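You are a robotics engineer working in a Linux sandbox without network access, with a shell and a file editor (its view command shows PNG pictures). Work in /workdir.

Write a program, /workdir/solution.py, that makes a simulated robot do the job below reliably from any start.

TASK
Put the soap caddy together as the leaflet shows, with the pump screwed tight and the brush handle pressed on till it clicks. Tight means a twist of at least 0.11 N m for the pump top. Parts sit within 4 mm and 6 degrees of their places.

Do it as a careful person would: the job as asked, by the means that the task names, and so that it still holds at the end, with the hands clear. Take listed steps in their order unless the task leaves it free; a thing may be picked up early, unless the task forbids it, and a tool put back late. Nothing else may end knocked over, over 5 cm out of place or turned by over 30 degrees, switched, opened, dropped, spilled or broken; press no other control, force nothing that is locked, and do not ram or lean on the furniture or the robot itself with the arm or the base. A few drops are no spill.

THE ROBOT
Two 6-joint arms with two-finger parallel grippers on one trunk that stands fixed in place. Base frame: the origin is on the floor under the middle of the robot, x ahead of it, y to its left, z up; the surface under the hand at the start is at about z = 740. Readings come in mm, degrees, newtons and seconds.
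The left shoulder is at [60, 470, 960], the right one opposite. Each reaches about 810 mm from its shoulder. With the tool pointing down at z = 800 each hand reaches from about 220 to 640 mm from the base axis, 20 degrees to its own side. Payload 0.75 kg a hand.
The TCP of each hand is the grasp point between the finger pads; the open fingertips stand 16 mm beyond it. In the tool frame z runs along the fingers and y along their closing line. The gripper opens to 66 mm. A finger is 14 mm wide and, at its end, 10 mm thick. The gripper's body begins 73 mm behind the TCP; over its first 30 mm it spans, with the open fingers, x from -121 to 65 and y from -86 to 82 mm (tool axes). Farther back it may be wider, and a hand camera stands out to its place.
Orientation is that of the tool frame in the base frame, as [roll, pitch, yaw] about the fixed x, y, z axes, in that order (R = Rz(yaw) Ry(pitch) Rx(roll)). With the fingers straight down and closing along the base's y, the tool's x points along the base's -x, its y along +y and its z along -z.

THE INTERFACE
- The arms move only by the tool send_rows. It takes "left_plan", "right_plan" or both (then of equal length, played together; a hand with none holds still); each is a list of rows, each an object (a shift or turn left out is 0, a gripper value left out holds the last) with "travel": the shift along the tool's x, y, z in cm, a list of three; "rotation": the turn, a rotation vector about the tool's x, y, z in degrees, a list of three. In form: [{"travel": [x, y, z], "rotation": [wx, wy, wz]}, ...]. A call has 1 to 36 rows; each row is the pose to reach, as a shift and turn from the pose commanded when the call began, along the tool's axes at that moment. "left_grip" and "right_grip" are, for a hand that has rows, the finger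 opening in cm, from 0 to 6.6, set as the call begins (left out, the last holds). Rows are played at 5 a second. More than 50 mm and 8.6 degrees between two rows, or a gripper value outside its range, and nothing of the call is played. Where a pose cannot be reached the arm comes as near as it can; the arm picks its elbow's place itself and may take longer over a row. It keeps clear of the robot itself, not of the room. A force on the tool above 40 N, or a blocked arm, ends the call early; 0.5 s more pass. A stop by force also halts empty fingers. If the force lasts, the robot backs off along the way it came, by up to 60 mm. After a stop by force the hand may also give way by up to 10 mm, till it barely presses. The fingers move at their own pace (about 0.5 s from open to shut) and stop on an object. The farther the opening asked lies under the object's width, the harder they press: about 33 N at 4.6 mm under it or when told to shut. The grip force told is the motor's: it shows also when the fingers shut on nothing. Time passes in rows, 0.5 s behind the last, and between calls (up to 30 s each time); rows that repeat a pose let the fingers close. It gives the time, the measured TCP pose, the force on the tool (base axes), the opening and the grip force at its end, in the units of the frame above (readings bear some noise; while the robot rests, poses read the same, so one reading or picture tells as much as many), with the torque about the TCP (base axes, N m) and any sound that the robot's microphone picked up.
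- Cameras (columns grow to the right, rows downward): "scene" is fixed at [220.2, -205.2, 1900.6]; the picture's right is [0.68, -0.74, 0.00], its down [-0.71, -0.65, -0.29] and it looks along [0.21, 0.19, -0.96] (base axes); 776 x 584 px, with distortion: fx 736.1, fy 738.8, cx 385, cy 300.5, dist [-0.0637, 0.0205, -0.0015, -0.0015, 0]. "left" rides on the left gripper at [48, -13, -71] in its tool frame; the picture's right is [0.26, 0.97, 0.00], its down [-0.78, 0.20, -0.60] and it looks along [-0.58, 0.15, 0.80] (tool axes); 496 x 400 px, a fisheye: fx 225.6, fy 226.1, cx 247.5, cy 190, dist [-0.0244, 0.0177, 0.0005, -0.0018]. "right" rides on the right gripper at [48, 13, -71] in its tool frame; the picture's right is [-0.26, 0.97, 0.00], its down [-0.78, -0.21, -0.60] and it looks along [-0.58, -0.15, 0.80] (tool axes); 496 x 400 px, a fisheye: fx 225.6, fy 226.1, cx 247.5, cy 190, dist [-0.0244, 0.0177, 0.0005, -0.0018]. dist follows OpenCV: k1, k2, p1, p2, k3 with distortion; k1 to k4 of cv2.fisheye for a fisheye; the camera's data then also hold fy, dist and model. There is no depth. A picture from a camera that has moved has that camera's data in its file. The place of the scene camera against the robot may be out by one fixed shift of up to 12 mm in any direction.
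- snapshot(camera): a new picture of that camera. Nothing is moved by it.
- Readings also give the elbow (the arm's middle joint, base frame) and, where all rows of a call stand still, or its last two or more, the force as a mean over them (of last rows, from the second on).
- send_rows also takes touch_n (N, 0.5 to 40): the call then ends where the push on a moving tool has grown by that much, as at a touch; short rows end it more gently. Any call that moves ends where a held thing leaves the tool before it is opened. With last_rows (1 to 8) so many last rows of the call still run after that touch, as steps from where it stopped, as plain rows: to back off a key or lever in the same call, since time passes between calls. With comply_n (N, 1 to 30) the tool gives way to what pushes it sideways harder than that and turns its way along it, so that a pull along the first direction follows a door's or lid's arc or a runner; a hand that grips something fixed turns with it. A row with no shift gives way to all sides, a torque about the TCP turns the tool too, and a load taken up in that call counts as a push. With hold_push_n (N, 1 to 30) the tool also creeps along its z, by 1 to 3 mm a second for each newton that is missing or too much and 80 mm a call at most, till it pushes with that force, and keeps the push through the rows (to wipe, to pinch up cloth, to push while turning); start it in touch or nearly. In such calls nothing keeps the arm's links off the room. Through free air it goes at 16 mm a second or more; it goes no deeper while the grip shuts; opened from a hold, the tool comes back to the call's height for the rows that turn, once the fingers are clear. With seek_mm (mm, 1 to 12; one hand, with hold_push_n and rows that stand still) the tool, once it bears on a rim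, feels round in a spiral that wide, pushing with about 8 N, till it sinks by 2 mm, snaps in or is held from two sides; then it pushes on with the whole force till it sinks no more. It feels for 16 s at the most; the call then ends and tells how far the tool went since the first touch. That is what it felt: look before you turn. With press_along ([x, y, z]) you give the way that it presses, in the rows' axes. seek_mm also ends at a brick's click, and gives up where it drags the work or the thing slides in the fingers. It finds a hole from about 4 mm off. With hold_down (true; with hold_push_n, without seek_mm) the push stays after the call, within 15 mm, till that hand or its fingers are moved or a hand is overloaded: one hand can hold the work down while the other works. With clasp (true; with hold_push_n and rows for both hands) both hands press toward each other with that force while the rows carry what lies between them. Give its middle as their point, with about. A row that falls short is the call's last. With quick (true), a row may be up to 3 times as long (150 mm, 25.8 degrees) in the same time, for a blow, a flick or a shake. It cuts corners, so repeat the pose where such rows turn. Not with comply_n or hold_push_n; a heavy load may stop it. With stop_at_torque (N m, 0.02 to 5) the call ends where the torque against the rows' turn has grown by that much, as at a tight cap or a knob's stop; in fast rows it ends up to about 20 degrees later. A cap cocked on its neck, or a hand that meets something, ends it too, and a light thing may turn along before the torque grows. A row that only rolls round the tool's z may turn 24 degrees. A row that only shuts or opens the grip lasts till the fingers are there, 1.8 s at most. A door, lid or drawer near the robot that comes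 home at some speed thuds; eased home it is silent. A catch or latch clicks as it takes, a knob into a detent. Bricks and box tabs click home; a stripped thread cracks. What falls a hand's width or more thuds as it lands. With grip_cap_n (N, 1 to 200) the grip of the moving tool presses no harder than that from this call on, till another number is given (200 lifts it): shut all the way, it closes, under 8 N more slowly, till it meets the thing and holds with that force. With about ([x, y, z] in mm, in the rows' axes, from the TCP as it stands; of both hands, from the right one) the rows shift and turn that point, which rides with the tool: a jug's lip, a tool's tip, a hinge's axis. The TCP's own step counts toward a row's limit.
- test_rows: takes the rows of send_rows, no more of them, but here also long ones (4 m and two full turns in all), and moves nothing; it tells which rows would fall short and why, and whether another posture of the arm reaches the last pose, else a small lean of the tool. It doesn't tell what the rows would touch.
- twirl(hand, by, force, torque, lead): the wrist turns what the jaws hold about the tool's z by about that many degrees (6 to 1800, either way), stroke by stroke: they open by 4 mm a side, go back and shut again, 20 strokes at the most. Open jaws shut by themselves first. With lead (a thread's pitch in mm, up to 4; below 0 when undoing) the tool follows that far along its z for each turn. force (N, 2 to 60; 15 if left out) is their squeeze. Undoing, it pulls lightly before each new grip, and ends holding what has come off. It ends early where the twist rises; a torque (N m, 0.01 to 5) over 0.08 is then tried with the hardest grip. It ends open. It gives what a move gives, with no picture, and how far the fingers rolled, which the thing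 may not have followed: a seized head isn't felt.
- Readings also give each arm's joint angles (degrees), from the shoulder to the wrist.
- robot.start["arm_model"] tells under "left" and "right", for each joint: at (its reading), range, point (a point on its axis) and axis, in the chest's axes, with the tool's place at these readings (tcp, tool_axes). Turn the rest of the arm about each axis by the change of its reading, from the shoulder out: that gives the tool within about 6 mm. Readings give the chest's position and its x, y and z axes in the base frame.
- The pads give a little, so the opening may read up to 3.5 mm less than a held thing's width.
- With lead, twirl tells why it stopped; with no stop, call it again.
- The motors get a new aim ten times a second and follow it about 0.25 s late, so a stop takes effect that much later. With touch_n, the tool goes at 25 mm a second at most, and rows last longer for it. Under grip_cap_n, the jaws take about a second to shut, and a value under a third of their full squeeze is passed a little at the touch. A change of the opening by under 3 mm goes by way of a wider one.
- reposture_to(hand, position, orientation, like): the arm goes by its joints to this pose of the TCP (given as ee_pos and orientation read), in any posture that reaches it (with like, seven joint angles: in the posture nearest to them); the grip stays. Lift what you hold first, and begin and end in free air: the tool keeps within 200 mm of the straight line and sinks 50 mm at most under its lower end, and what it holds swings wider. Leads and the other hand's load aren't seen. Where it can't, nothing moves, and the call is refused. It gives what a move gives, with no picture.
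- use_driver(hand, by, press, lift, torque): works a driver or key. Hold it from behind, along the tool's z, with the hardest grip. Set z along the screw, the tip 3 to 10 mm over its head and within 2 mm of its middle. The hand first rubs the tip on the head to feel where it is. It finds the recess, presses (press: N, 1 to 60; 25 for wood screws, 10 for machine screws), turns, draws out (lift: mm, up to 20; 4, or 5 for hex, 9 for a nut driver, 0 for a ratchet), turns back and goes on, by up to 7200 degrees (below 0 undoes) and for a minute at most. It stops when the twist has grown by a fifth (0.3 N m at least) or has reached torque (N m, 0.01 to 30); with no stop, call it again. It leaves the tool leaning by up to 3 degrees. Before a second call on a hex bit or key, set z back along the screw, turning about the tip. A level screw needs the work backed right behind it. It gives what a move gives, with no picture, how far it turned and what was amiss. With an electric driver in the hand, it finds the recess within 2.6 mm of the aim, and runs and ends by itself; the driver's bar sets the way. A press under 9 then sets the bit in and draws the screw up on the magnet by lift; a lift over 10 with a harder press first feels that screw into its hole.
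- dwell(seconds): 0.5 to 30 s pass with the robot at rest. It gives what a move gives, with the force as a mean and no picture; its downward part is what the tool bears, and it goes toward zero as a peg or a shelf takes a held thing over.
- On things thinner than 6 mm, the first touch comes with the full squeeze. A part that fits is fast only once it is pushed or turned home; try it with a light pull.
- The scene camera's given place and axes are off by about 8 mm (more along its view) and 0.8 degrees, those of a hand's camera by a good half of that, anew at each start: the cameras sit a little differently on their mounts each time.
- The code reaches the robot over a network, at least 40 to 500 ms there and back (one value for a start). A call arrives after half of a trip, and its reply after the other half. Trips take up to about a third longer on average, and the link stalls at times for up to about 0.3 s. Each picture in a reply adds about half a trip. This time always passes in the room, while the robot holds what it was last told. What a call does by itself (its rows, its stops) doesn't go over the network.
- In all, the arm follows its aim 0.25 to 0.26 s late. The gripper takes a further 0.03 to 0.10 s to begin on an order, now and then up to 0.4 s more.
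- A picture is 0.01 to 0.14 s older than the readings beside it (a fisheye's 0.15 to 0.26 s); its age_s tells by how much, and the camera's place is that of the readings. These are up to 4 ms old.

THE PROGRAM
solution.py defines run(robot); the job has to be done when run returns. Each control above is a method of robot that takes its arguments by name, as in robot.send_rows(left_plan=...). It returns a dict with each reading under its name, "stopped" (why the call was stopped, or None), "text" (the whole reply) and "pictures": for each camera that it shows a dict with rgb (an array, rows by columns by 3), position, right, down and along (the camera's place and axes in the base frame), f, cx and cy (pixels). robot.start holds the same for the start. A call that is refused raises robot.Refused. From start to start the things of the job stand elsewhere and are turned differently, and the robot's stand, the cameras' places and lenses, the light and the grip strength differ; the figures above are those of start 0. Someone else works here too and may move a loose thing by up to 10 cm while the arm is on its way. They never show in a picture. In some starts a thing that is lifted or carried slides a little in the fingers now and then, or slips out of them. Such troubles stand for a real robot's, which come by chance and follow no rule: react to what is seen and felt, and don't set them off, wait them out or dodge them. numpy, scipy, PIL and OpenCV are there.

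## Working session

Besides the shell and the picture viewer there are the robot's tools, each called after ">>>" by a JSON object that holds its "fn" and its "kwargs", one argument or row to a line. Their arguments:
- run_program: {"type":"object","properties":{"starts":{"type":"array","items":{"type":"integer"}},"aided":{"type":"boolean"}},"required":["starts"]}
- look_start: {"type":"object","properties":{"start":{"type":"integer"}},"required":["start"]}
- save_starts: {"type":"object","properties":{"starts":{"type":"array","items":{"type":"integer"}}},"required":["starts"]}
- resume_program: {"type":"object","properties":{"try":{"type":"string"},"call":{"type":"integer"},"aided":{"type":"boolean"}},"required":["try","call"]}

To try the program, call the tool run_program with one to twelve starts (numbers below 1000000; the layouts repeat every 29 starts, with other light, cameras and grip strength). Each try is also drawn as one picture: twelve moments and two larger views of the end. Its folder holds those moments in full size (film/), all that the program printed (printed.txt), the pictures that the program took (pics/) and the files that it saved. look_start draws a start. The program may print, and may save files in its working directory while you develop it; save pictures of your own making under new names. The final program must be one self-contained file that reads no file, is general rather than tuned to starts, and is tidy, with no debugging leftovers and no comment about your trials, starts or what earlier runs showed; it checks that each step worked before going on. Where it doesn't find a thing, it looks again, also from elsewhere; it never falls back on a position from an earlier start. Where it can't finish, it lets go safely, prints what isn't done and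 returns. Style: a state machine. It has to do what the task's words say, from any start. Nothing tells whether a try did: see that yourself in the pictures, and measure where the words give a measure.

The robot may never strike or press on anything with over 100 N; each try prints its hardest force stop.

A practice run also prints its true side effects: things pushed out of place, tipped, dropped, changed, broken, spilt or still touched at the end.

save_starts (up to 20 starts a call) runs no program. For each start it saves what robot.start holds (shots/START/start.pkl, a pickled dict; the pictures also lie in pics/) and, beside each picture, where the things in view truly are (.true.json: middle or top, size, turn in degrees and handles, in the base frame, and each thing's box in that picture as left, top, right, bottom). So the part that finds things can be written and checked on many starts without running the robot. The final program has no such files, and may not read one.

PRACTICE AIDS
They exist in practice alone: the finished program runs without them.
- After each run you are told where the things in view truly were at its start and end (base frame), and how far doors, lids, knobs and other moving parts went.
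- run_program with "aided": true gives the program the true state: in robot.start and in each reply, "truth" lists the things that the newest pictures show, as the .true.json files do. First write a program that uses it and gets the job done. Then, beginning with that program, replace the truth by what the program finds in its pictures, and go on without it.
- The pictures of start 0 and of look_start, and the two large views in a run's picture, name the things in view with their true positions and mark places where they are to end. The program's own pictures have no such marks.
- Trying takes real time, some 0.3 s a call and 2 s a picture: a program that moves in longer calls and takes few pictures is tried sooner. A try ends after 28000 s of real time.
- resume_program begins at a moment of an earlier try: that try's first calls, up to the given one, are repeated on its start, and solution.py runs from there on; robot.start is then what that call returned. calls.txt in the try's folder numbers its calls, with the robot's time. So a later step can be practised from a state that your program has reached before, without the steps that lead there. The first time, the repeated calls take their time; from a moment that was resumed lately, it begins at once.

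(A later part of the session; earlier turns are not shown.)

>>> {"fn": "run_program", "kwargs": {
  "starts": [86,79,117,5156,116,123,124,125,127,129],
  "aided": true
}}

```text
start 86: the program ran to its end; ended at 1270 s after 521 calls; force stops 0; side effects: none; picture: runs/037_start86/film.png
truly, at the start (base frame, mm): drip dish middle [362.0, 51.0, 758.0], turned -99.0 degrees; bamboo grid middle [550.0, 27.0, 744.0], turned 2.0 degrees; caddy frame middle [574.0, 304.0, 770.0], turned 129.0 degrees; bamboo partition middle [639.0, -129.0, 785.0], turned -91.0 degrees; bamboo partition middle [639.0, -174.0, 785.0], turned -91.0 degrees; soap bottle middle [379.0, -173.0, 795.0], turned -160.0 degrees; brush head middle [467.0, -222.0, 761.0], turned 122.0 degrees; cloth rail middle [389.0, 283.0, 747.0], turned -86.0 degrees; pump top middle [706.0, -269.0, 749.0], turned -150.0 degrees; brush handle middle [483.0, -130.0, 767.0], turned 162.0 degrees; teal mailer left inner wall middle [363.0, -406.0, 741.0], turned to 0.0 degrees (shut 90.0, open 0.0); teal mailer left wall top middle [363.0, -440.0, 741.0], turned to 0.0 degrees (shut 90.0, open 0.0); teal mailer left outer wall middle [363.0, -475.0, 741.0], turned to -0.0 degrees (shut 90.0, open 0.0); parts stand middle [639.0, -179.0, 781.0], turned -91.0 degrees; teal mailer left front ear middle [274.0, -484.0, 741.0], turned to -0.0 degrees (shut 90.0, open 0.0); teal mailer left back ear middle [452.0, -484.0, 741.0], turned to 0.0 degrees (shut 90.0, open 0.0)
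truly, at the end (base frame, mm): drip dish middle [363.0, 51.0, 758.0], turned -99.0 degrees; bamboo grid middle [349.0, 52.0, 754.0], turned -99.0 degrees; caddy frame middle [349.0, 53.0, 788.0], turned 81.0 degrees; bamboo partition middle [343.0, 12.0, 795.0], turned -99.0 degrees; bamboo partition middle [355.0, 93.0, 795.0], turned -99.0 degrees; soap bottle middle [360.0, 120.0, 813.0], turned -108.0 degrees; cloth rail middle [399.0, 45.0, 822.0], turned -99.0 degrees; pump top middle [350.0, 122.0, 847.0], turned -98.0 degrees; brush handle middle [338.0, -15.0, 818.0], turned -176.0 degrees; teal mailer left front ear middle [274.0, -484.0, 741.0], turned to -0.0 degrees (shut 90.0, open 0.0); teal mailer left outer wall middle [363.0, -475.0, 741.0], turned to -0.0 degrees (shut 90.0, open 0.0); teal mailer left wall top middle [363.0, -440.0, 741.0], turned to 0.0 degrees (shut 90.0, open 0.0); teal mailer left inner wall middle [363.0, -406.0, 741.0], turned to 0.0 degrees (shut 90.0, open 0.0); teal mailer front wall middle [273.0, -600.0, 741.0], turned to 0.0 degrees (shut 90.0, open 0.0); teal mailer middle [363.0, -600.0, 741.0], turned -90.0 degrees; teal mailer left back ear middle [452.0, -484.0, 741.0], turned to 0.0 degrees (shut 90.0, open 0.0)
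truly, parts that move: teal mailer left inner wall turns from 90 (shut) to 0 (open) degrees: 0 at the start, 0 to 0 on the way, 0 at the end; teal mailer left wall top turns from 90 (shut) to 0 (open) degrees: 0 at the start, 0 to 0 on the way, 0 at the end; teal mailer left outer wall turns from 90 (shut) to 0 (open) degrees: -0 at the start, -0 to -0 on the way, -0 at the end; teal mailer left front ear turns from 90 (shut) to 0 (open) degrees: -0 at the start, -0 to -0 on the way, -0 at the end; teal mailer left back ear turns from 90 (shut) to 0 (open) degrees: 0 at the start, 0 to 0 on the way, 0 at the end; teal mailer front wall turns from 90 (shut) to 0 (open) degrees: 0 at the start, 0 to 0 on the way, 0 at the end; teal mailer left lid wing turns from 90 (shut) to 0 (open) degrees: 0 at the start, 0 to 0 on the way, 0 at the end; teal mailer tuck flap turns from 90 (shut) to 0 (open) degrees: -0 at the start, -0 to -0 on the way, -0 at the end
The soap caddy is together.
calls 521 real 1897 {'send_rows': 1065, 'snapshot': 235} 17:09:06 MB 361 cpu 319

start 79: the program ran to its end; ended at 1293 s after 606 calls; force stops 0; side effects: none; picture: runs/037_start79/film.png
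truly, at the start (base frame, mm): drip dish middle [422.0, -81.0, 758.0], turned -90.0 degrees; bamboo grid middle [614.0, -12.0, 744.0], turned -161.0 degrees; caddy frame middle [679.0, 212.0, 770.0], turned -139.0 degrees; bamboo partition middle [674.0, -170.0, 785.0], turned -100.0 degrees; bamboo partition middle [666.0, -214.0, 785.0], turned -100.0 degrees; soap bottle middle [576.0, -285.0, 795.0], turned -106.0 degrees; brush head middle [376.0, -319.0, 761.0], turned -167.0 degrees; cloth rail middle [459.0, 165.0, 747.0], turned -84.0 degrees; pump top middle [471.0, -250.0, 756.0], turned 86.0 degrees; brush handle middle [622.0, -362.0, 767.0], turned -158.0 degrees; trap bottom middle [410.0, 685.0, 768.0], turned -78.0 degrees; crumb catcher middle [410.0, 775.0, 765.0], turned -90.0 degrees; teal mailer left inner wall middle [413.0, -506.0, 741.0], turned to 0.0 degrees (shut 90.0, open 0.0); compression nut middle [410.0, 435.0, 751.0], turned -90.0 degrees; teal mailer left wall top middle [413.0, -540.0, 741.0], turned to 0.0 degrees (shut 90.0, open 0.0); parts stand middle [665.0, -219.0, 781.0], turned -100.0 degrees
truly, at the end (base frame, mm): drip dish middle [422.0, -80.0, 758.0], turned -90.0 degrees; bamboo grid middle [408.0, -80.0, 754.0], turned -90.0 degrees; caddy frame middle [408.0, -80.0, 788.0], turned 90.0 degrees; bamboo partition middle [408.0, -121.0, 795.0], turned -90.0 degrees; bamboo partition middle [408.0, -40.0, 795.0], turned -90.0 degrees; soap bottle middle [408.0, -9.0, 813.0], turned 174.0 degrees; brush head middle [407.0, -152.0, 779.0], turned -106.0 degrees; cloth rail middle [461.0, -80.0, 822.0], turned 90.0 degrees; pump top middle [400.0, -15.0, 847.0], turned -54.0 degrees; brush handle middle [407.0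, -152.0, 818.0], turned -83.0 degrees; compression nut middle [410.0, 435.0, 751.0], turned -90.0 degrees; teal mailer left front ear middle [324.0, -584.0, 741.0], turned to -0.0 degrees (shut 90.0, open 0.0); teal mailer left inner wall middle [413.0, -506.0, 741.0], turned to 0.0 degrees (shut 90.0, open 0.0); check valve middle [400.0, 365.0, 754.0], turned -90.0 degrees; teal mailer left wall top middle [413.0, -540.0, 741.0], turned to 0.0 degrees (shut 90.0, open 0.0); teal mailer left outer wall middle [413.0, -575.0, 741.0], turned to -0.0 degrees (shut 90.0, open 0.0)
truly, parts that move: teal mailer left inner wall turns from 90 (shut) to 0 (open) degrees: 0 at the start, 0 to 0 on the way, 0 at the end; teal mailer left wall top turns from 90 (shut) to 0 (open) degrees: 0 at the start, 0 to 0 on the way, 0 at the end; teal mailer left front ear turns from 90 (shut) to 0 (open) degrees: -0 at the start, -0 to -0 on the way, -0 at the end; teal mailer left outer wall turns from 90 (shut) to 0 (open) degrees: -0 at the start, -0 to -0 on the way, -0 at the end; teal mailer front wall turns from 90 (shut) to 0 (open) degrees: 0 at the start, 0 to 0 on the way, 0 at the end; teal mailer left back ear turns from 90 (shut) to 0 (open) degrees: 0 at the start, 0 to 0 on the way, 0 at the end; teal mailer left lid wing turns from 90 (shut) to 0 (open) degrees: 0 at the start, 0 to 0 on the way, 0 at the end
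In stroke: the right arm is held up
In stroke: the right arm is held up
In stroke: the right arm is held up
In stroke: the right arm is held up
In stroke: the right arm is held up
In stroke: the right arm is held up
In face: the right arm is held up
The soap caddy is together.
calls 606 real 2047 {'send_rows': 1219, 'snapshot': 220, 'dwell': 14} 17:10:46 MB 331 cpu 321

start 117: the program ran to its end; ended at 1402 s after 560 calls; force stops 0; side effects: none; picture: runs/037_start117/film.png
truly, at the start (base frame, mm): drip dish middle [321.0, 90.0, 758.0], turned -85.0 degrees; bamboo grid middle [456.0, -7.0, 744.0], turned -95.0 degrees; caddy frame middle [529.0, 343.0, 770.0], turned -76.0 degrees; bamboo partition middle [562.0, -26.0, 785.0], turned -93.0 degrees; bamboo partition middle [559.0, -71.0, 785.0], turned -93.0 degrees; soap bottle middle [285.0, -160.0, 795.0], turned 145.0 degrees; brush head middle [608.0, -194.0, 761.0], turned -63.0 degrees; cloth rail middle [357.0, 317.0, 747.0], turned -97.0 degrees; pump top middle [435.0, 24.0, 764.0], turned 151.0 degrees; brush handle middle [443.0, -214.0, 767.0], turned -131.0 degrees; parts stand middle [559.0, -76.0, 781.0], turned -93.0 degrees; teal mailer left inner wall middle [313.0, -356.0, 741.0], turned to 0.0 degrees (shut 90.0, open 0.0); check valve middle [300.0, 467.0, 754.0], turned -90.0 degrees; teal mailer left wall top middle [313.0, -390.0, 741.0], turned to 0.0 degrees (shut 90.0, open 0.0); leaflet middle [711.0, 170.0, 873.0], turned -89.0 degrees; hose nozzle middle [405.0, 490.0, 762.0], turned -90.0 degrees
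truly, at the end (base frame, mm): drip dish middle [321.0, 90.0, 758.0], turned -85.0 degrees; bamboo grid middle [307.0, 88.0, 754.0], turned 95.0 degrees; caddy frame middle [307.0, 88.0, 788.0], turned -85.0 degrees; bamboo partition middle [311.0, 47.0, 795.0], turned -85.0 degrees; bamboo partition middle [304.0, 129.0, 795.0], turned 95.0 degrees; soap bottle middle [301.0, 159.0, 813.0], turned 171.0 degrees; brush head middle [312.0, 17.0, 779.0], turned 39.0 degrees; cloth rail middle [358.0, 92.0, 822.0], turned 95.0 degrees; pump top middle [290.0, 158.0, 847.0], turned -85.0 degrees; brush handle middle [312.0, 17.0, 818.0], turned -5.0 degrees; check valve middle [300.0, 467.0, 754.0], turned -90.0 degrees; check valve middle [300.0, 515.0, 754.0], turned -90.0 degrees; teal mailer right front ear middle [224.0, -666.0, 741.0], turned to -0.0 degrees (shut 90.0, open 0.0); hose nozzle middle [405.0, 490.0, 762.0], turned -90.0 degrees; compression nut middle [310.0, 585.0, 751.0], turned -90.0 degrees; hose nozzle middle [405.0, 560.0, 762.0], turned -90.0 degrees
truly, parts that move: teal mailer left inner wall turns from 90 (shut) to 0 (open) degrees: 0 at the start, 0 to 0 on the way, 0 at the end; teal mailer left wall top turns from 90 (shut) to 0 (open) degrees: 0 at the start, 0 to 0 on the way, 0 at the end; teal mailer right front ear turns from 90 (shut) to 0 (open) degrees: -0 at the start, -0 to -0 on the way, -0 at the end; teal mailer right outer wall turns from 90 (shut) to 0 (open) degrees: -0 at the start, -0 to -0 on the way, -0 at the end; teal mailer front wall turns from 90 (shut) to 0 (open) degrees: 0 at the start, 0 to 0 on the way, 0 at the end; teal mailer right wall top turns from 90 (shut) to 0 (open) degrees: 0 at the start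, 0 to 0 on the way, 0 at the end; teal mailer right inner wall turns from 90 (shut) to 0 (open) degrees: 0 at the start, 0 to 0 on the way, 0 at the end; teal mailer right back ear turns from 90 (shut) to 0 (open) degrees: 0 at the start, 0 to 0 on the way, 0 at the end
In carry: the right arm stopped: stopped in row 11 (right hand): the held thing left the tool; the commanded pose is now the measured one
In insert: the partition 1 catches
In carry: the left arm fell short
In wind: the right arm fell short
In approach: the handle isn't where it should be
The soap caddy is together.
calls 560 real 2114 {'send_rows': 1208, 'snapshot': 265, 'dwell': 10} 17:11:53 MB 335 cpu 353

start 5156: the program ran to its end; ended at 316 s after 136 calls; force stops 0; side effects: none; picture: runs/037_start5156/film.png
truly, at the start (base frame, mm): drip dish middle [316.0, -26.0, 758.0], turned -95.0 degrees; bamboo grid middle [516.0, -57.0, 744.0], turned 18.0 degrees; caddy frame middle [549.0, 255.0, 770.0], turned 69.0 degrees; bamboo partition middle [565.0, -152.0, 785.0], turned -90.0 degrees; bamboo partition middle [565.0, -197.0, 785.0], turned -90.0 degrees; soap bottle middle [283.0, -267.0, 795.0], turned -122.0 degrees; brush head middle [398.0, -209.0, 761.0], turned -110.0 degrees; cloth rail middle [342.0, 253.0, 747.0], turned -93.0 degrees; pump top middle [607.0, -249.0, 756.0], turned 65.0 degrees; brush handle middle [476.0, -261.0, 767.0], turned 167.0 degrees; teal mailer left inner wall middle [313.0, -456.0, 741.0], turned to 0.0 degrees (shut 90.0, open 0.0); parts stand middle [565.0, -202.0, 781.0], turned -90.0 degrees; teal mailer left wall top middle [313.0, -490.0, 741.0], turned to 0.0 degrees (shut 90.0, open 0.0); teal mailer left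 back ear middle [402.0, -534.0, 741.0], turned to 0.0 degrees (shut 90.0, open 0.0); teal mailer left outer wall middle [313.0, -525.0, 741.0], turned to -0.0 degrees (shut 90.0, open 0.0); teal mailer left lid wing middle [493.0, -545.0, 741.0], turned to 0.0 degrees (shut 90.0, open 0.0)
truly, at the end (base frame, mm): drip dish middle [316.0, -26.0, 758.0], turned -95.0 degrees; bamboo grid middle [516.0, -57.0, 744.0], turned 18.0 degrees; caddy frame middle [549.0, 255.0, 770.0], turned 69.0 degrees; bamboo partition middle [565.0, -152.0, 785.0], turned -90.0 degrees; bamboo partition middle [565.0, -197.0, 785.0], turned -90.0 degrees; soap bottle middle [283.0, -267.0, 795.0], turned -122.0 degrees; brush head middle [398.0, -209.0, 761.0], turned -110.0 degrees; cloth rail middle [342.0, 253.0, 747.0], turned -93.0 degrees; pump top middle [607.0, -249.0, 756.0], turned 65.0 degrees; brush handle middle [476.0, -261.0, 767.0], turned 167.0 degrees; teal mailer left wall top middle [313.0, -490.0, 741.0], turned to 0.0 degrees (shut 90.0, open 0.0); teal mailer left inner wall middle [313.0, -456.0, 741.0], turned to 0.0 degrees (shut 90.0, open 0.0); teal mailer left outer wall middle [313.0, -525.0, 741.0], turned to -0.0 degrees (shut 90.0, open 0.0); teal mailer left front ear middle [224.0, -534.0, 741.0], turned to -0.0 degrees (shut 90.0, open 0.0); teal mailer left back ear middle [402.0, -534.0, 741.0], turned to 0.0 degrees (shut 90.0, open 0.0); teal mailer middle [313.0, -650.0, 741.0], turned -90.0 degrees
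truly, parts that move: teal mailer left inner wall turns from 90 (shut) to 0 (open) degrees: 0 at the start, 0 to 0 on the way, 0 at the end; teal mailer left wall top turns from 90 (shut) to 0 (open) degrees: 0 at the start, 0 to 0 on the way, 0 at the end; teal mailer left back ear turns from 90 (shut) to 0 (open) degrees: 0 at the start, 0 to 0 on the way, 0 at the end; teal mailer left outer wall turns from 90 (shut) to 0 (open) degrees: -0 at the start, -0 to -0 on the way, -0 at the end; teal mailer left lid wing turns from 90 (shut) to 0 (open) degrees: 0 at the start, 0 to 0 on the way, 0 at the end; teal mailer left front ear turns from 90 (shut) to 0 (open) degrees: -0 at the start, -0 to -0 on the way, -0 at the end; teal mailer tuck flap turns from 90 (shut) to 0 (open) degrees: -0 at the start, -0 to -0 on the way, -0 at the end; teal mailer lid turns from 90 (shut) to 0 (open) degrees: -0 at the start, -0 to -0 on the way, -0 at the end
rm's move was refused: 6.62 is not a number from 0 to 6.6
In recover: the right arm's move was refused: 6.62 is not a number from 0 to 6.6
In recover: the right arm's move was refused: 6.62 is not a number from 0 to 6.6
In recover: the right arm's move was refused: 6.62 is not a number from 0 to 6.6
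In recover: the right arm's move was refused: 6.62 is not a number from 0 to 6.6
In recover: the right arm's move was refused: 6.62 is not a number from 0 to 6.6
In recover: the right arm's move was refused: 6.62 is not a number from 0 to 6.6
In recover: the right arm's move was refused: 6.62 is not a number from 0 to 6.6
In recover: the right arm's move was refused: 6.62 is not a number from 0 to 6.6
In recover: the right arm's move was refused: 6.62 is not a number from 0 to 6.6
In recover: the right arm's move was refused: 6.62 is not a number from 0 to 6.6
In recover: the right arm's move was refused: 6.62 is not a number from 0 to 6.6
In recover: the right arm's move was refused: 6.62 is not a number from 0 to 6.6
In recover: the right arm's move was refused: 6.62 is not a number from 0 to 6.6
In recover: the right arm's move was refused: 6.62 is not a number from 0 to 6.6
In recover: the right arm's move was refused: 6.62 is not a number from 0 to 6.6
In recover: the right arm's move was refused: 6.62 is not a number from 0 to 6.6
In recover: the right arm's move was refused: 6.62 is not a number from 0 to 6.6
In recover: the right arm's move was refused: 6.62 is not a number from 0 to 6.6
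In recover: the right arm's move was refused: 6.62 is not a number from 0 to 6.6
In recover: the right arm's move was refused: 6.62 is not a number from 0 to 6.6
In recover: the right arm's move was refused: 6.62 is not a number from 0 to 6.6
In recover: the right arm's move was refused: 6.62 is not a number from 0 to 6.6
In recover: the right arm's move was refused: 6.62 is not a number from 0 to 6.6
In recover: the right arm's move was refused: 6.62 is not a number from 0 to 6.6
In recover: the right arm's move was refused: 6.62 is not a number from 0 to 6.6
In recover: the right arm's move was refused: 6.62 is not a number from 0 to 6.6
In recover: the right arm's move was refused: 6.62 is not a number from 0 to 6.6
In recover: the right arm's move was refused: 6.62 is not a number from 0 to 6.6
Not done: grid, frame, partition 1, partition 2, bottle, pump, head, handle, rail.
calls 136 real 618 {'send_rows': 197, 'snapshot': 43, 'dwell': 32} 16:46:57 MB 360 cpu 110

start 116: the program ran to its end; ended at 468 s after 219 calls; force stops 0; side effects: none; picture: runs/037_start116/film.png
truly, at the start (base frame, mm): drip dish middle [365.0, 6.0, 758.0], turned -100.0 degrees; bamboo grid middle [488.0, 7.0, 744.0], turned -88.0 degrees; caddy frame middle [549.0, 246.0, 770.0], turned -95.0 degrees; bamboo partition middle [611.0, -156.0, 785.0], turned -106.0 degrees; bamboo partition middle [599.0, -200.0, 785.0], turned -106.0 degrees; soap bottle middle [339.0, -223.0, 795.0], turned 162.0 degrees; brush head middle [456.0, -175.0, 761.0], turned -98.0 degrees; cloth rail middle [406.0, 262.0, 747.0], turned -100.0 degrees; pump top middle [624.0, 100.0, 759.0], turned -119.0 degrees; brush handle middle [609.0, -85.0, 767.0], turned 125.0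 degrees; teal mailer right outer wall middle [363.0, -725.0, 741.0], turned to -0.0 degrees (shut 90.0, open 0.0); teal mailer right front ear middle [274.0, -716.0, 741.0], turned to -0.0 degrees (shut 90.0, open 0.0); teal mailer right wall top middle [363.0, -760.0, 741.0], turned to 0.0 degrees (shut 90.0, open 0.0); teal mailer right inner wall middle [363.0, -794.0, 741.0], turned to 0.0 degrees (shut 90.0, open 0.0); teal mailer middle [363.0, -600.0, 741.0], turned -90.0 degrees; teal mailer right back ear middle [452.0, -716.0, 741.0], turned to 0.0 degrees (shut 90.0, open 0.0)
truly, at the end (base frame, mm): drip dish middle [370.0, 4.0, 758.0], turned -100.0 degrees; bamboo grid middle [355.0, 7.0, 754.0], turned -100.0 degrees; caddy frame middle [549.0, 246.0, 770.0], turned -95.0 degrees; bamboo partition middle [611.0, -156.0, 785.0], turned -106.0 degrees; bamboo partition middle [599.0, -200.0, 785.0], turned -106.0 degrees; soap bottle middle [339.0, -223.0, 795.0], turned 162.0 degrees; brush head middle [456.0, -175.0, 761.0], turned -98.0 degrees; cloth rail middle [406.0, 262.0, 747.0], turned -100.0 degrees; pump top middle [624.0, 100.0, 759.0], turned -119.0 degrees; brush handle middle [609.0, -85.0, 767.0], turned 125.0 degrees; check valve middle [350.0, 465.0, 754.0], turned -90.0 degrees; teal mailer left front ear middle [274.0, -484.0, 741.0], turned to -0.0 degrees (shut 90.0, open 0.0); check valve middle [350.0, 417.0, 754.0], turned -90.0 degrees; compression nut middle [360.0, 535.0, 751.0], turned -90.0 degrees; teal mailer left outer wall middle [363.0, -475.0, 741.0], turned to -0.0 degrees (shut 90.0, open 0.0); teal mailer left wall top middle [363.0, -440.0, 741.0], turned to 0.0 degrees (shut 90.0, open 0.0)
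truly, parts that move: teal mailer right outer wall turns from 90 (shut) to 0 (open) degrees: -0 at the start, -0 to -0 on the way, -0 at the end; teal mailer right front ear turns from 90 (shut) to 0 (open) degrees: -0 at the start, -0 to -0 on the way, -0 at the end; teal mailer right wall top turns from 90 (shut) to 0 (open) degrees: 0 at the start, 0 to 0 on the way, 0 at the end; teal mailer right inner wall turns from 90 (shut) to 0 (open) degrees: 0 at the start, 0 to 0 on the way, 0 at the end; teal mailer right back ear turns from 90 (shut) to 0 (open) degrees: 0 at the start, 0 to 0 on the way, 0 at the end; teal mailer left front ear turns from 90 (shut) to 0 (open) degrees: -0 at the start, -0 to -0 on the way, -0 at the end; teal mailer left outer wall turns from 90 (shut) to 0 (open) degrees: -0 at the start, -0 to -0 on the way, -0 at the end; teal mailer left wall top turns from 90 (shut) to 0 (open) degrees: 0 at the start, 0 to 0 on the way, 0 at the end
In grip: the fingers missed the grid
In grip: the fingers missed the grid
In grip: the fingers missed the grid
The grid has slid to the fingertips.
In grip: the fingers missed the grid
In grip: the fingers missed the grid
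In grip: the fingers missed the grid
In approach: the left arm has no clear way
In grip: the fingers missed the grid
In grip: the fingers missed the grid
In grip: the fingers missed the grid
Giving up: no way is left to move the grid
Not done: grid, frame, partition 1, partition 2, bottle, pump, head, handle, rail.
calls 219 real 802 {'send_rows': 333, 'snapshot': 108, 'dwell': 14} 16:50:51 MB 302 cpu 127

start 123: the program ran to its end; ended at 1237 s after 488 calls; force stops 0; side effects: none; picture: runs/037_start123/film.png
truly, at the start (base frame, mm): drip dish middle [392.0, 70.0, 758.0], turned -91.0 degrees; bamboo grid middle [506.0, 60.0, 744.0], turned -88.0 degrees; caddy frame middle [607.0, 241.0, 770.0], turned -81.0 degrees; bamboo partition middle [623.0, -55.0, 785.0], turned -89.0 degrees; bamboo partition middle [624.0, -100.0, 785.0], turned -89.0 degrees; soap bottle middle [323.0, -117.0, 795.0], turned -88.0 degrees; brush head middle [420.0, -116.0, 761.0], turned 30.0 degrees; cloth rail middle [370.0, 329.0, 747.0], turned -92.0 degrees; pump top middle [430.0, -213.0, 756.0], turned -119.0 degrees; brush handle middle [579.0, 39.0, 767.0], turned -21.0 degrees; check valve middle [350.0, 467.0, 754.0], turned -90.0 degrees; hose nozzle middle [455.0, 490.0, 762.0], turned -90.0 degrees; check valve middle [350.0, 515.0, 754.0], turned -90.0 degrees; teal mailer left inner wall middle [363.0, -356.0, 741.0], turned to 0.0 degrees (shut 90.0, open 0.0)
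truly, at the end (base frame, mm): drip dish middle [392.0, 70.0, 758.0], turned -91.0 degrees; bamboo grid middle [378.0, 69.0, 754.0], turned 89.0 degrees; caddy frame middle [379.0, 69.0, 788.0], turned -91.0 degrees; bamboo partition middle [378.0, 28.0, 795.0], turned -91.0 degrees; bamboo partition middle [379.0, 110.0, 795.0], turned -91.0 degrees; soap bottle middle [380.0, 139.0, 813.0], turned 92.0 degrees; brush head middle [377.0, 0.0, 779.0], turned 74.0 degrees; cloth rail middle [431.0, 69.0, 822.0], turned -91.0 degrees; pump top middle [369.0, 139.0, 847.0], turned -90.0 degrees; brush handle middle [377.0, 0.0, 818.0], turned -48.0 degrees; check valve middle [350.0, 467.0, 754.0], turned -90.0 degrees; check valve middle [350.0, 515.0, 754.0], turned -90.0 degrees; teal mailer left front ear middle [274.0, -434.0, 741.0], turned to -0.0 degrees (shut 90.0, open 0.0); teal mailer left outer wall middle [363.0, -425.0, 741.0], turned to -0.0 degrees (shut 90.0, open 0.0); teal mailer front wall middle [273.0, -550.0, 741.0], turned to 0.0 degrees (shut 90.0, open 0.0); teal mailer left wall top middle [363.0, -390.0, 741.0], turned to 0.0 degrees (shut 90.0, open 0.0)
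truly, parts that move: teal mailer left inner wall turns from 90 (shut) to 0 (open) degrees: 0 at the start, 0 to 0 on the way, 0 at the end; teal mailer left front ear turns from 90 (shut) to 0 (open) degrees: -0 at the start, -0 to -0 on the way, -0 at the end; teal mailer front wall turns from 90 (shut) to 0 (open) degrees: 0 at the start, 0 to 0 on the way, 0 at the end; teal mailer left outer wall turns from 90 (shut) to 0 (open) degrees: -0 at the start, -0 to -0 on the way, -0 at the end; teal mailer left wall top turns from 90 (shut) to 0 (open) degrees: 0 at the start, 0 to 0 on the way, 0 at the end; teal mailer left back ear turns from 90 (shut) to 0 (open) degrees: 0 at the start, 0 to 0 on the way, 0 at the end; teal mailer left lid wing turns from 90 (shut) to 0 (open) degrees: 0 at the start, 0 to 0 on the way, 0 at the end
In insert: the partition 1 catches
In insert: the pump has slid in the fingers
The soap caddy is together.
calls 488 real 1862 {'send_rows': 1013, 'snapshot': 269, 'dwell': 10} 17:08:10 MB 329 cpu 298

start 124: the program ran to its end; ended at 485 s after 253 calls; force stops 0; side effects: none; picture: runs/037_start124/film.png
truly, at the start (base frame, mm): drip dish middle [321.0, 154.0, 758.0], turned -88.0 degrees; bamboo grid middle [500.0, 186.0, 744.0], turned -19.0 degrees; caddy frame middle [553.0, 380.0, 770.0], turned 68.0 degrees; bamboo partition middle [572.0, -37.0, 785.0], turned -98.0 degrees; bamboo partition middle [566.0, -81.0, 785.0], turned -98.0 degrees; soap bottle middle [460.0, 72.0, 795.0], turned -165.0 degrees; brush head middle [385.0, -110.0, 761.0], turned -102.0 degrees; cloth rail middle [374.0, 393.0, 747.0], turned -99.0 degrees; pump top middle [410.0, 10.0, 756.0], turned -38.0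 degrees; brush handle middle [289.0, -17.0, 767.0], turned -117.0 degrees; teal mailer left inner wall middle [313.0, -306.0, 741.0], turned to 0.0 degrees (shut 90.0, open 0.0); parts stand middle [565.0, -86.0, 781.0], turned -98.0 degrees; teal mailer left wall top middle [313.0, -340.0, 741.0], turned to 0.0 degrees (shut 90.0, open 0.0); teal mailer left outer wall middle [313.0, -375.0, 741.0], turned to -0.0 degrees (shut 90.0, open 0.0); teal mailer left back ear middle [402.0, -384.0, 741.0], turned to 0.0 degrees (shut 90.0, open 0.0); check valve middle [300.0, 517.0, 754.0], turned -90.0 degrees
truly, at the end (base frame, mm): drip dish middle [321.0, 154.0, 758.0], turned -88.0 degrees; bamboo grid middle [307.0, 153.0, 754.0], turned -89.0 degrees; caddy frame middle [306.0, 153.0, 788.0], turned -88.0 degrees; bamboo partition middle [307.0, 112.0, 795.0], turned -88.0 degrees; bamboo partition middle [305.0, 194.0, 795.0], turned -88.0 degrees; soap bottle middle [460.0, 72.0, 795.0], turned -165.0 degrees; brush head middle [385.0, -110.0, 761.0], turned -102.0 degrees; cloth rail middle [374.0, 393.0, 747.0], turned -99.0 degrees; pump top middle [410.0, 10.0, 756.0], turned -38.0 degrees; brush handle middle [289.0, -17.0, 767.0], turned -117.0 degrees; check valve middle [300.0, 517.0, 754.0], turned -90.0 degrees; teal mailer middle [313.0, -500.0, 741.0], turned -90.0 degrees; hose nozzle middle [405.0, 540.0, 762.0], turned -90.0 degrees; teal mailer front wall middle [223.0, -500.0, 741.0], turned to 0.0 degrees (shut 90.0, open 0.0); teal mailer left outer wall middle [313.0, -375.0, 741.0], turned to -0.0 degrees (shut 90.0, open 0.0); teal mailer back wall middle [404.0, -500.0, 741.0], turned to -0.0 degrees (shut 90.0, open 0.0)
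truly, parts that move: teal mailer left inner wall turns from 90 (shut) to 0 (open) degrees: 0 at the start, 0 to 0 on the way, 0 at the end; teal mailer left wall top turns from 90 (shut) to 0 (open) degrees: 0 at the start, 0 to 0 on the way, 0 at the end; teal mailer left outer wall turns from 90 (shut) to 0 (open) degrees: -0 at the start, -0 to -0 on the way, -0 at the end; teal mailer left back ear turns from 90 (shut) to 0 (open) degrees: 0 at the start, 0 to 0 on the way, 0 at the end; teal mailer front wall turns from 90 (shut) to 0 (open) degrees: 0 at the start, 0 to 0 on the way, 0 at the end; teal mailer back wall turns from 90 (shut) to 0 (open) degrees: -0 at the start, -0 to -0 on the way, -0 at the end; teal mailer left front ear turns from 90 (shut) to 0 (open) degrees: -0 at the start, -0 to -0 on the way, -0 at the end; teal mailer left lid wing turns from 90 (shut) to 0 (open) degrees: 0 at the start, 0 to 0 on the way, 0 at the end
In approach: the left arm has no clear way
In recover: the left arm's move was refused: 6.63 is not a number from 0 to 6.6
In recover: the left arm's move was refused: 6.63 is not a number from 0 to 6.6
In recover: the left arm's move was refused: 6.63 is not a number from 0 to 6.6
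In recover: the left arm's move was refused: 6.63 is not a number from 0 to 6.6
In recover: the left arm's move was refused: 6.63 is not a number from 0 to 6.6
In recover: the left arm's move was refused: 6.63 is not a number from 0 to 6.6
In recover: the left arm's move was refused: 6.63 is not a number from 0 to 6.6
In recover: the left arm's move was refused: 6.63 is not a number from 0 to 6.6
In recover: the left arm's move was refused: 6.63 is not a number from 0 to 6.6
In recover: the left arm's move was refused: 6.63 is not a number from 0 to 6.6
In recover: the left arm's move was refused: 6.63 is not a number from 0 to 6.6
In recover: the left arm's move was refused: 6.63 is not a number from 0 to 6.6
In recover: the left arm's move was refused: 6.63 is not a number from 0 to 6.6
In recover: the left arm's move was refused: 6.63 is not a number from 0 to 6.6
In recover: the left arm's move was refused: 6.63 is not a number from 0 to 6.6
In recover: the left arm's move was refused: 6.63 is not a number from 0 to 6.6
In recover: the left arm's move was refused: 6.63 is not a number from 0 to 6.6
In recover: the left arm's move was refused: 6.63 is not a number from 0 to 6.6
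In recover: the left arm's move was refused: 6.63 is not a number from 0 to 6.6
In recover: the left arm's move was refused: 6.63 is not a number from 0 to 6.6
In recover: the left arm's move was refused: 6.63 is not a number from 0 to 6.6
In recover: the left arm's move was refused: 6.63 is not a number from 0 to 6.6
In recover: the left arm's move was refused: 6.63 is not a number from 0 to 6.6
In recover: the left arm's move was refused: 6.63 is not a number from 0 to 6.6
In recover: the left arm's move was refused: 6.63 is not a number from 0 to 6.6
In recover: the left arm's move was refused: 6.63 is not a number from 0 to 6.6
In recover: the left arm's move was refused: 6.63 is not a number from 0 to 6.6
In recover: the left arm's move was refused: 6.63 is not a number from 0 to 6.6
In recover: the left arm's move was refused: 6.63 is not a number from 0 to 6.6
Not done: bottle, pump, head, handle, rail.
calls 253 real 890 {'send_rows': 371, 'snapshot': 116, 'dwell': 41} 16:51:30 MB 300 cpu 132

start 125: the program ran to its end; ended at 1285 s after 564 calls; force stops 0; side effects: none; picture: runs/037_start125/film.png
truly, at the start (base frame, mm): drip dish middle [311.0, 68.0, 758.0], turned -88.0 degrees; bamboo grid middle [437.0, 82.0, 744.0], turned -84.0 degrees; caddy frame middle [529.0, 303.0, 770.0], turned -84.0 degrees; bamboo partition middle [565.0, -52.0, 785.0], turned -83.0 degrees; bamboo partition middle [571.0, -97.0, 785.0], turned -83.0 degrees; soap bottle middle [477.0, -131.0, 795.0], turned -91.0 degrees; brush head middle [440.0, -208.0, 761.0], turned -175.0 degrees; cloth rail middle [343.0, 307.0, 747.0], turned -88.0 degrees; pump top middle [386.0, -126.0, 756.0], turned 60.0 degrees; brush handle middle [566.0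, 132.0, 767.0], turned 128.0 degrees; parts stand middle [572.0, -102.0, 781.0], turned -83.0 degrees; teal mailer left inner wall middle [313.0, -356.0, 741.0], turned to 0.0 degrees (shut 90.0, open 0.0); teal mailer left wall top middle [313.0, -390.0, 741.0], turned to 0.0 degrees (shut 90.0, open 0.0); teal mailer left outer wall middle [313.0, -425.0, 741.0], turned to -0.0 degrees (shut 90.0, open 0.0); teal mailer left back ear middle [402.0, -434.0, 741.0], turned to 0.0 degrees (shut 90.0, open 0.0); teal mailer left front ear middle [224.0, -434.0, 741.0], turned to -0.0 degrees (shut 90.0, open 0.0)
truly, at the end (base frame, mm): drip dish middle [311.0, 68.0, 758.0], turned -88.0 degrees; bamboo grid middle [297.0, 68.0, 754.0], turned -88.0 degrees; caddy frame middle [297.0, 67.0, 788.0], turned -88.0 degrees; bamboo partition middle [296.0, 108.0, 795.0], turned -88.0 degrees; bamboo partition middle [299.0, 27.0, 795.0], turned -88.0 degrees; soap bottle middle [294.0, 137.0, 813.0], turned 119.0 degrees; brush head middle [298.0, 0.0, 779.0], turned -114.0 degrees; cloth rail middle [348.0, 70.0, 822.0], turned -88.0 degrees; pump top middle [284.0, 136.0, 847.0], turned -88.0 degrees; brush handle middle [298.0, 0.0, 818.0], turned 177.0 degrees; check valve middle [300.0, 467.0, 754.0], turned -90.0 degrees; check valve middle [300.0, 515.0, 754.0], turned -90.0 degrees; teal mailer left outer wall middle [313.0, -425.0, 741.0], turned to -0.0 degrees (shut 90.0, open 0.0); hose nozzle middle [405.0, 490.0, 762.0], turned -90.0 degrees; teal mailer left wall top middle [313.0, -390.0, 741.0], turned to 0.0 degrees (shut 90.0, open 0.0); teal mailer middle [313.0, -550.0, 741.0], turned -90.0 degrees
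truly, parts that move: teal mailer left inner wall turns from 90 (shut) to 0 (open) degrees: 0 at the start, 0 to 0 on the way, 0 at the end; teal mailer left wall top turns from 90 (shut) to 0 (open) degrees: 0 at the start, 0 to 0 on the way, 0 at the end; teal mailer left outer wall turns from 90 (shut) to 0 (open) degrees: -0 at the start, -0 to -0 on the way, -0 at the end; teal mailer left back ear turns from 90 (shut) to 0 (open) degrees: 0 at the start, 0 to 0 on the way, 0 at the end; teal mailer left front ear turns from 90 (shut) to 0 (open) degrees: -0 at the start, -0 to -0 on the way, -0 at the end; teal mailer front wall turns from 90 (shut) to 0 (open) degrees: 0 at the start, 0 to 0 on the way, 0 at the end; teal mailer left lid wing turns from 90 (shut) to 0 (open) degrees: 0 at the start, 0 to 0 on the way, 0 at the end; teal mailer lid turns from 90 (shut) to 0 (open) degrees: -0 at the start, -0 to -0 on the way, -0 at the end
In press: the partition 2 doesn't go home
In carry: the left arm stopped: stopped in row 12 (left hand): the held thing left the tool; the commanded pose is now the measured one
In lift: the rail has left the fingers
In recover: the left arm stopped: stopped in row 1 (left hand): the held thing left the tool; the commanded pose is now the measured one
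The soap caddy is together.
calls 564 real 1948 {'send_rows': 1071, 'snapshot': 261, 'dwell': 7} 17:09:35 MB 351 cpu 332

start 127: the program ran to its end; ended at 1089 s after 486 calls; force stops 0; side effects: none; picture: runs/037_start127/film.png
truly, at the start (base frame, mm): drip dish middle [362.0, 56.0, 758.0], turned -94.0 degrees; bamboo grid middle [519.0, 64.0, 744.0], turned 59.0 degrees; caddy frame middle [577.0, 292.0, 770.0], turned -93.0 degrees; bamboo partition middle [606.0, -126.0, 785.0], turned -101.0 degrees; bamboo partition middle [598.0, -170.0, 785.0], turned -101.0 degrees; soap bottle middle [492.0, -102.0, 795.0], turned -36.0 degrees; brush head middle [440.0, -232.0, 761.0], turned 113.0 degrees; cloth rail middle [382.0, 298.0, 747.0], turned -100.0 degrees; pump top middle [615.0, 22.0, 756.0], turned -136.0 degrees; brush handle middle [360.0, -147.0, 767.0], turned -153.0 degrees; teal mailer left inner wall middle [363.0, -406.0, 741.0], turned to 0.0 degrees (shut 90.0, open 0.0); parts stand middle [597.0, -175.0, 781.0], turned -101.0 degrees; teal mailer left wall top middle [363.0, -440.0, 741.0], turned to 0.0 degrees (shut 90.0, open 0.0); teal mailer left outer wall middle [363.0, -475.0, 741.0], turned to -0.0 degrees (shut 90.0, open 0.0); teal mailer left front ear middle [274.0, -484.0, 741.0], turned to -0.0 degrees (shut 90.0, open 0.0); check valve middle [350.0, 417.0, 754.0], turned -90.0 degrees
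truly, at the end (base frame, mm): drip dish middle [363.0, 55.0, 758.0], turned -94.0 degrees; bamboo grid middle [349.0, 57.0, 754.0], turned 86.0 degrees; caddy frame middle [349.0, 57.0, 788.0], turned -94.0 degrees; bamboo partition middle [352.0, 97.0, 795.0], turned -94.0 degrees; bamboo partition middle [347.0, 16.0, 795.0], turned -94.0 degrees; soap bottle middle [354.0, 128.0, 813.0], turned -30.0 degrees; brush head middle [346.0, -11.0, 779.0], turned 168.0 degrees; cloth rail middle [402.0, 53.0, 822.0], turned -94.0 degrees; pump top middle [344.0, 128.0, 847.0], turned -92.0 degrees; brush handle middle [346.0, -11.0, 818.0], turned -128.0 degrees; check valve middle [350.0, 465.0, 754.0], turned -90.0 degrees; teal mailer left front ear middle [274.0, -484.0, 741.0], turned to -0.0 degrees (shut 90.0, open 0.0); check valve middle [350.0, 417.0, 754.0], turned -90.0 degrees; teal mailer left outer wall middle [363.0, -475.0, 741.0], turned to -0.0 degrees (shut 90.0, open 0.0); compression nut middle [360.0, 535.0, 751.0], turned -90.0 degrees; teal mailer left wall top middle [363.0, -440.0, 741.0], turned to 0.0 degrees (shut 90.0, open 0.0)
truly, parts that move: teal mailer left inner wall turns from 90 (shut) to 0 (open) degrees: 0 at the start, 0 to 0 on the way, 0 at the end; teal mailer left wall top turns from 90 (shut) to 0 (open) degrees: 0 at the start, 0 to 0 on the way, 0 at the end; teal mailer left outer wall turns from 90 (shut) to 0 (open) degrees: -0 at the start, -0 to -0 on the way, -0 at the end; teal mailer left front ear turns from 90 (shut) to 0 (open) degrees: -0 at the start, -0 to -0 on the way, -0 at the end; teal mailer front wall turns from 90 (shut) to 0 (open) degrees: 0 at the start, 0 to 0 on the way, 0 at the end; teal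 mailer left lid wing turns from 90 (shut) to 0 (open) degrees: 0 at the start, 0 to 0 on the way, 0 at the end; teal mailer left back ear turns from 90 (shut) to 0 (open) degrees: 0 at the start, 0 to 0 on the way, 0 at the end
In insert: the frame catches
The soap caddy is together.
calls 486 real 1778 {'send_rows': 975, 'snapshot': 231, 'dwell': 2} 17:06:43 MB 331 cpu 281

start 129: the program ran to its end; ended at 1243 s after 537 calls; force stops 0; side effects: none; picture: runs/037_start129/film.png
truly, at the start (base frame, mm): drip dish middle [360.0, -88.0, 758.0], turned 76.0 degrees; bamboo grid middle [513.0, -71.0, 744.0], turned -102.0 degrees; caddy frame middle [579.0, 206.0, 770.0], turned -55.0 degrees; bamboo partition middle [595.0, -236.0, 785.0], turned -84.0 degrees; bamboo partition middle [599.0, -281.0, 785.0], turned -84.0 degrees; soap bottle middle [477.0, -257.0, 795.0], turned -167.0 degrees; brush head middle [429.0, -364.0, 761.0], turned 148.0 degrees; cloth rail middle [391.0, 185.0, 747.0], turned -86.0 degrees; pump top middle [596.0, -146.0, 756.0], turned 136.0 degrees; brush handle middle [300.0, -373.0, 767.0], turned -13.0 degrees; check valve middle [350.0, 317.0, 754.0], turned -90.0 degrees; hose nozzle middle [455.0, 340.0, 762.0], turned -90.0 degrees; check valve middle [350.0, 365.0, 754.0], turned -90.0 degrees; parts stand middle [600.0, -286.0, 781.0], turned -84.0 degrees; teal mailer left inner wall middle [363.0, -506.0, 741.0], turned to 0.0 degrees (shut 90.0, open 0.0); hose nozzle middle [455.0, 410.0, 762.0], turned -90.0 degrees
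truly, at the end (base frame, mm): drip dish middle [360.0, -88.0, 758.0], turned 76.0 degrees; bamboo grid middle [374.0, -91.0, 754.0], turned 75.0 degrees; caddy frame middle [374.0, -91.0, 788.0], turned -105.0 degrees; bamboo partition middle [384.0, -52.0, 795.0], turned -104.0 degrees; bamboo partition middle [363.0, -131.0, 795.0], turned -104.0 degrees; soap bottle middle [355.0, -160.0, 813.0], turned -133.0 degrees; brush head middle [391.0, -22.0, 779.0], turned -150.0 degrees; cloth rail middle [324.0, -78.0, 822.0], turned 76.0 degrees; pump top middle [366.0, -162.0, 847.0], turned 78.0 degrees; brush handle middle [391.0, -22.0, 818.0], turned 118.0 degrees; compression nut middle [360.0, 435.0, 751.0], turned -90.0 degrees; teal mailer left inner wall middle [363.0, -506.0, 741.0], turned to 0.0 degrees (shut 90.0, open 0.0); teal mailer left wall top middle [363.0, -540.0, 741.0], turned to 0.0 degrees (shut 90.0, open 0.0); check valve middle [350.0, 365.0, 754.0], turned -90.0 degrees; teal mailer left front ear middle [274.0, -584.0, 741.0], turned to -0.0 degrees (shut 90.0, open 0.0); teal mailer left outer wall middle [363.0, -575.0, 741.0], turned to -0.0 degrees (shut 90.0, open 0.0)
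truly, parts that move: teal mailer left inner wall turns from 90 (shut) to 0 (open) degrees: 0 at the start, 0 to 0 on the way, 0 at the end; teal mailer left wall top turns from 90 (shut) to 0 (open) degrees: 0 at the start, 0 to 0 on the way, 0 at the end; teal mailer left front ear turns from 90 (shut) to 0 (open) degrees: -0 at the start, -0 to -0 on the way, -0 at the end; teal mailer left outer wall turns from 90 (shut) to 0 (open) degrees: -0 at the start, -0 to -0 on the way, -0 at the end; teal mailer left back ear turns from 90 (shut) to 0 (open) degrees: 0 at the start, 0 to 0 on the way, 0 at the end; teal mailer left lid wing turns from 90 (shut) to 0 (open) degrees: 0 at the start, 0 to 0 on the way, 0 at the end; teal mailer front wall turns from 90 (shut) to 0 (open) degrees: 0 at the start, 0 to 0 on the way, 0 at the end
In lift: the right arm stopped: stopped in row 6 (right hand): the held thing left the tool; the commanded pose is now the measured one
The soap caddy is together.
calls 537 real 1911 {'send_rows': 1070, 'snapshot': 253, 'dwell': 1} 17:08:57 MB 335 cpu 307
```

```bash
cd /workdir; ls; wc -l src/*.py; cat mk.sh
```

```text
__pycache__
ba.py
ba0.pkl
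ba1.pkl
ba2.pkl
ba2.py
ba3.pkl
ba3.py
ba4.pkl
bav.py
cm.py
cpix.pkl
cpix2.pkl
cs2.py
cs3.py
cstat.pkl
cstat.py
dev.json
devlib.py
dump.py
dv.py
e1.py
e2.py
e3.py
e4.py
e5.py
e6.py
ed.py
ent.py
exp1.py
exp2.py
exp3.py
exp4.py
explib.py
fing.pkl
fing.py
fing2.py
geo.py
jc.py
kin.py
ks.py
mdl.py
mk.sh
mont.py
mv.py
ov.py
ov2.py
p0.txt
p1.txt
parts0.py
pics
pumps.py
pumps0.pkl
pumps1.pkl
rd.py
runs
shots
show.py
solution.py
src
src_v1
src_v2
src_v3
st.py
start0
t.py
t1.py
t10.py
t11.py
t12.py
t13.py
t2.py
t3.py
t4.py
t5.py
t6.py
t7.py
t8.py
t9.py
tf.py
tp.py
tp2.py
tp3.py
tr.py
ts.py
tx.py
v
vd.py
vd1.pkl
vd2.pkl
vd2.py
   177 src/a_geo.py
   268 src/b_shape.py
    48 src/c_hand.py
   241 src/d_view.py
   476 src/e_world.py
   534 src/f_plan.py
   254 src/g_arm.py
   593 src/h_job.py
  2591 total
#!/bin/bash
# usage: mk.sh extra files...   builds solution.py from src
cd /workdir; cat src/[a-z]_*.py | grep -v '^from [a-z]_[a-z]* import \*' > solution.py; for f in "$@"; do cat $f >> solution.py; done; python -m py_compile solution.py
```

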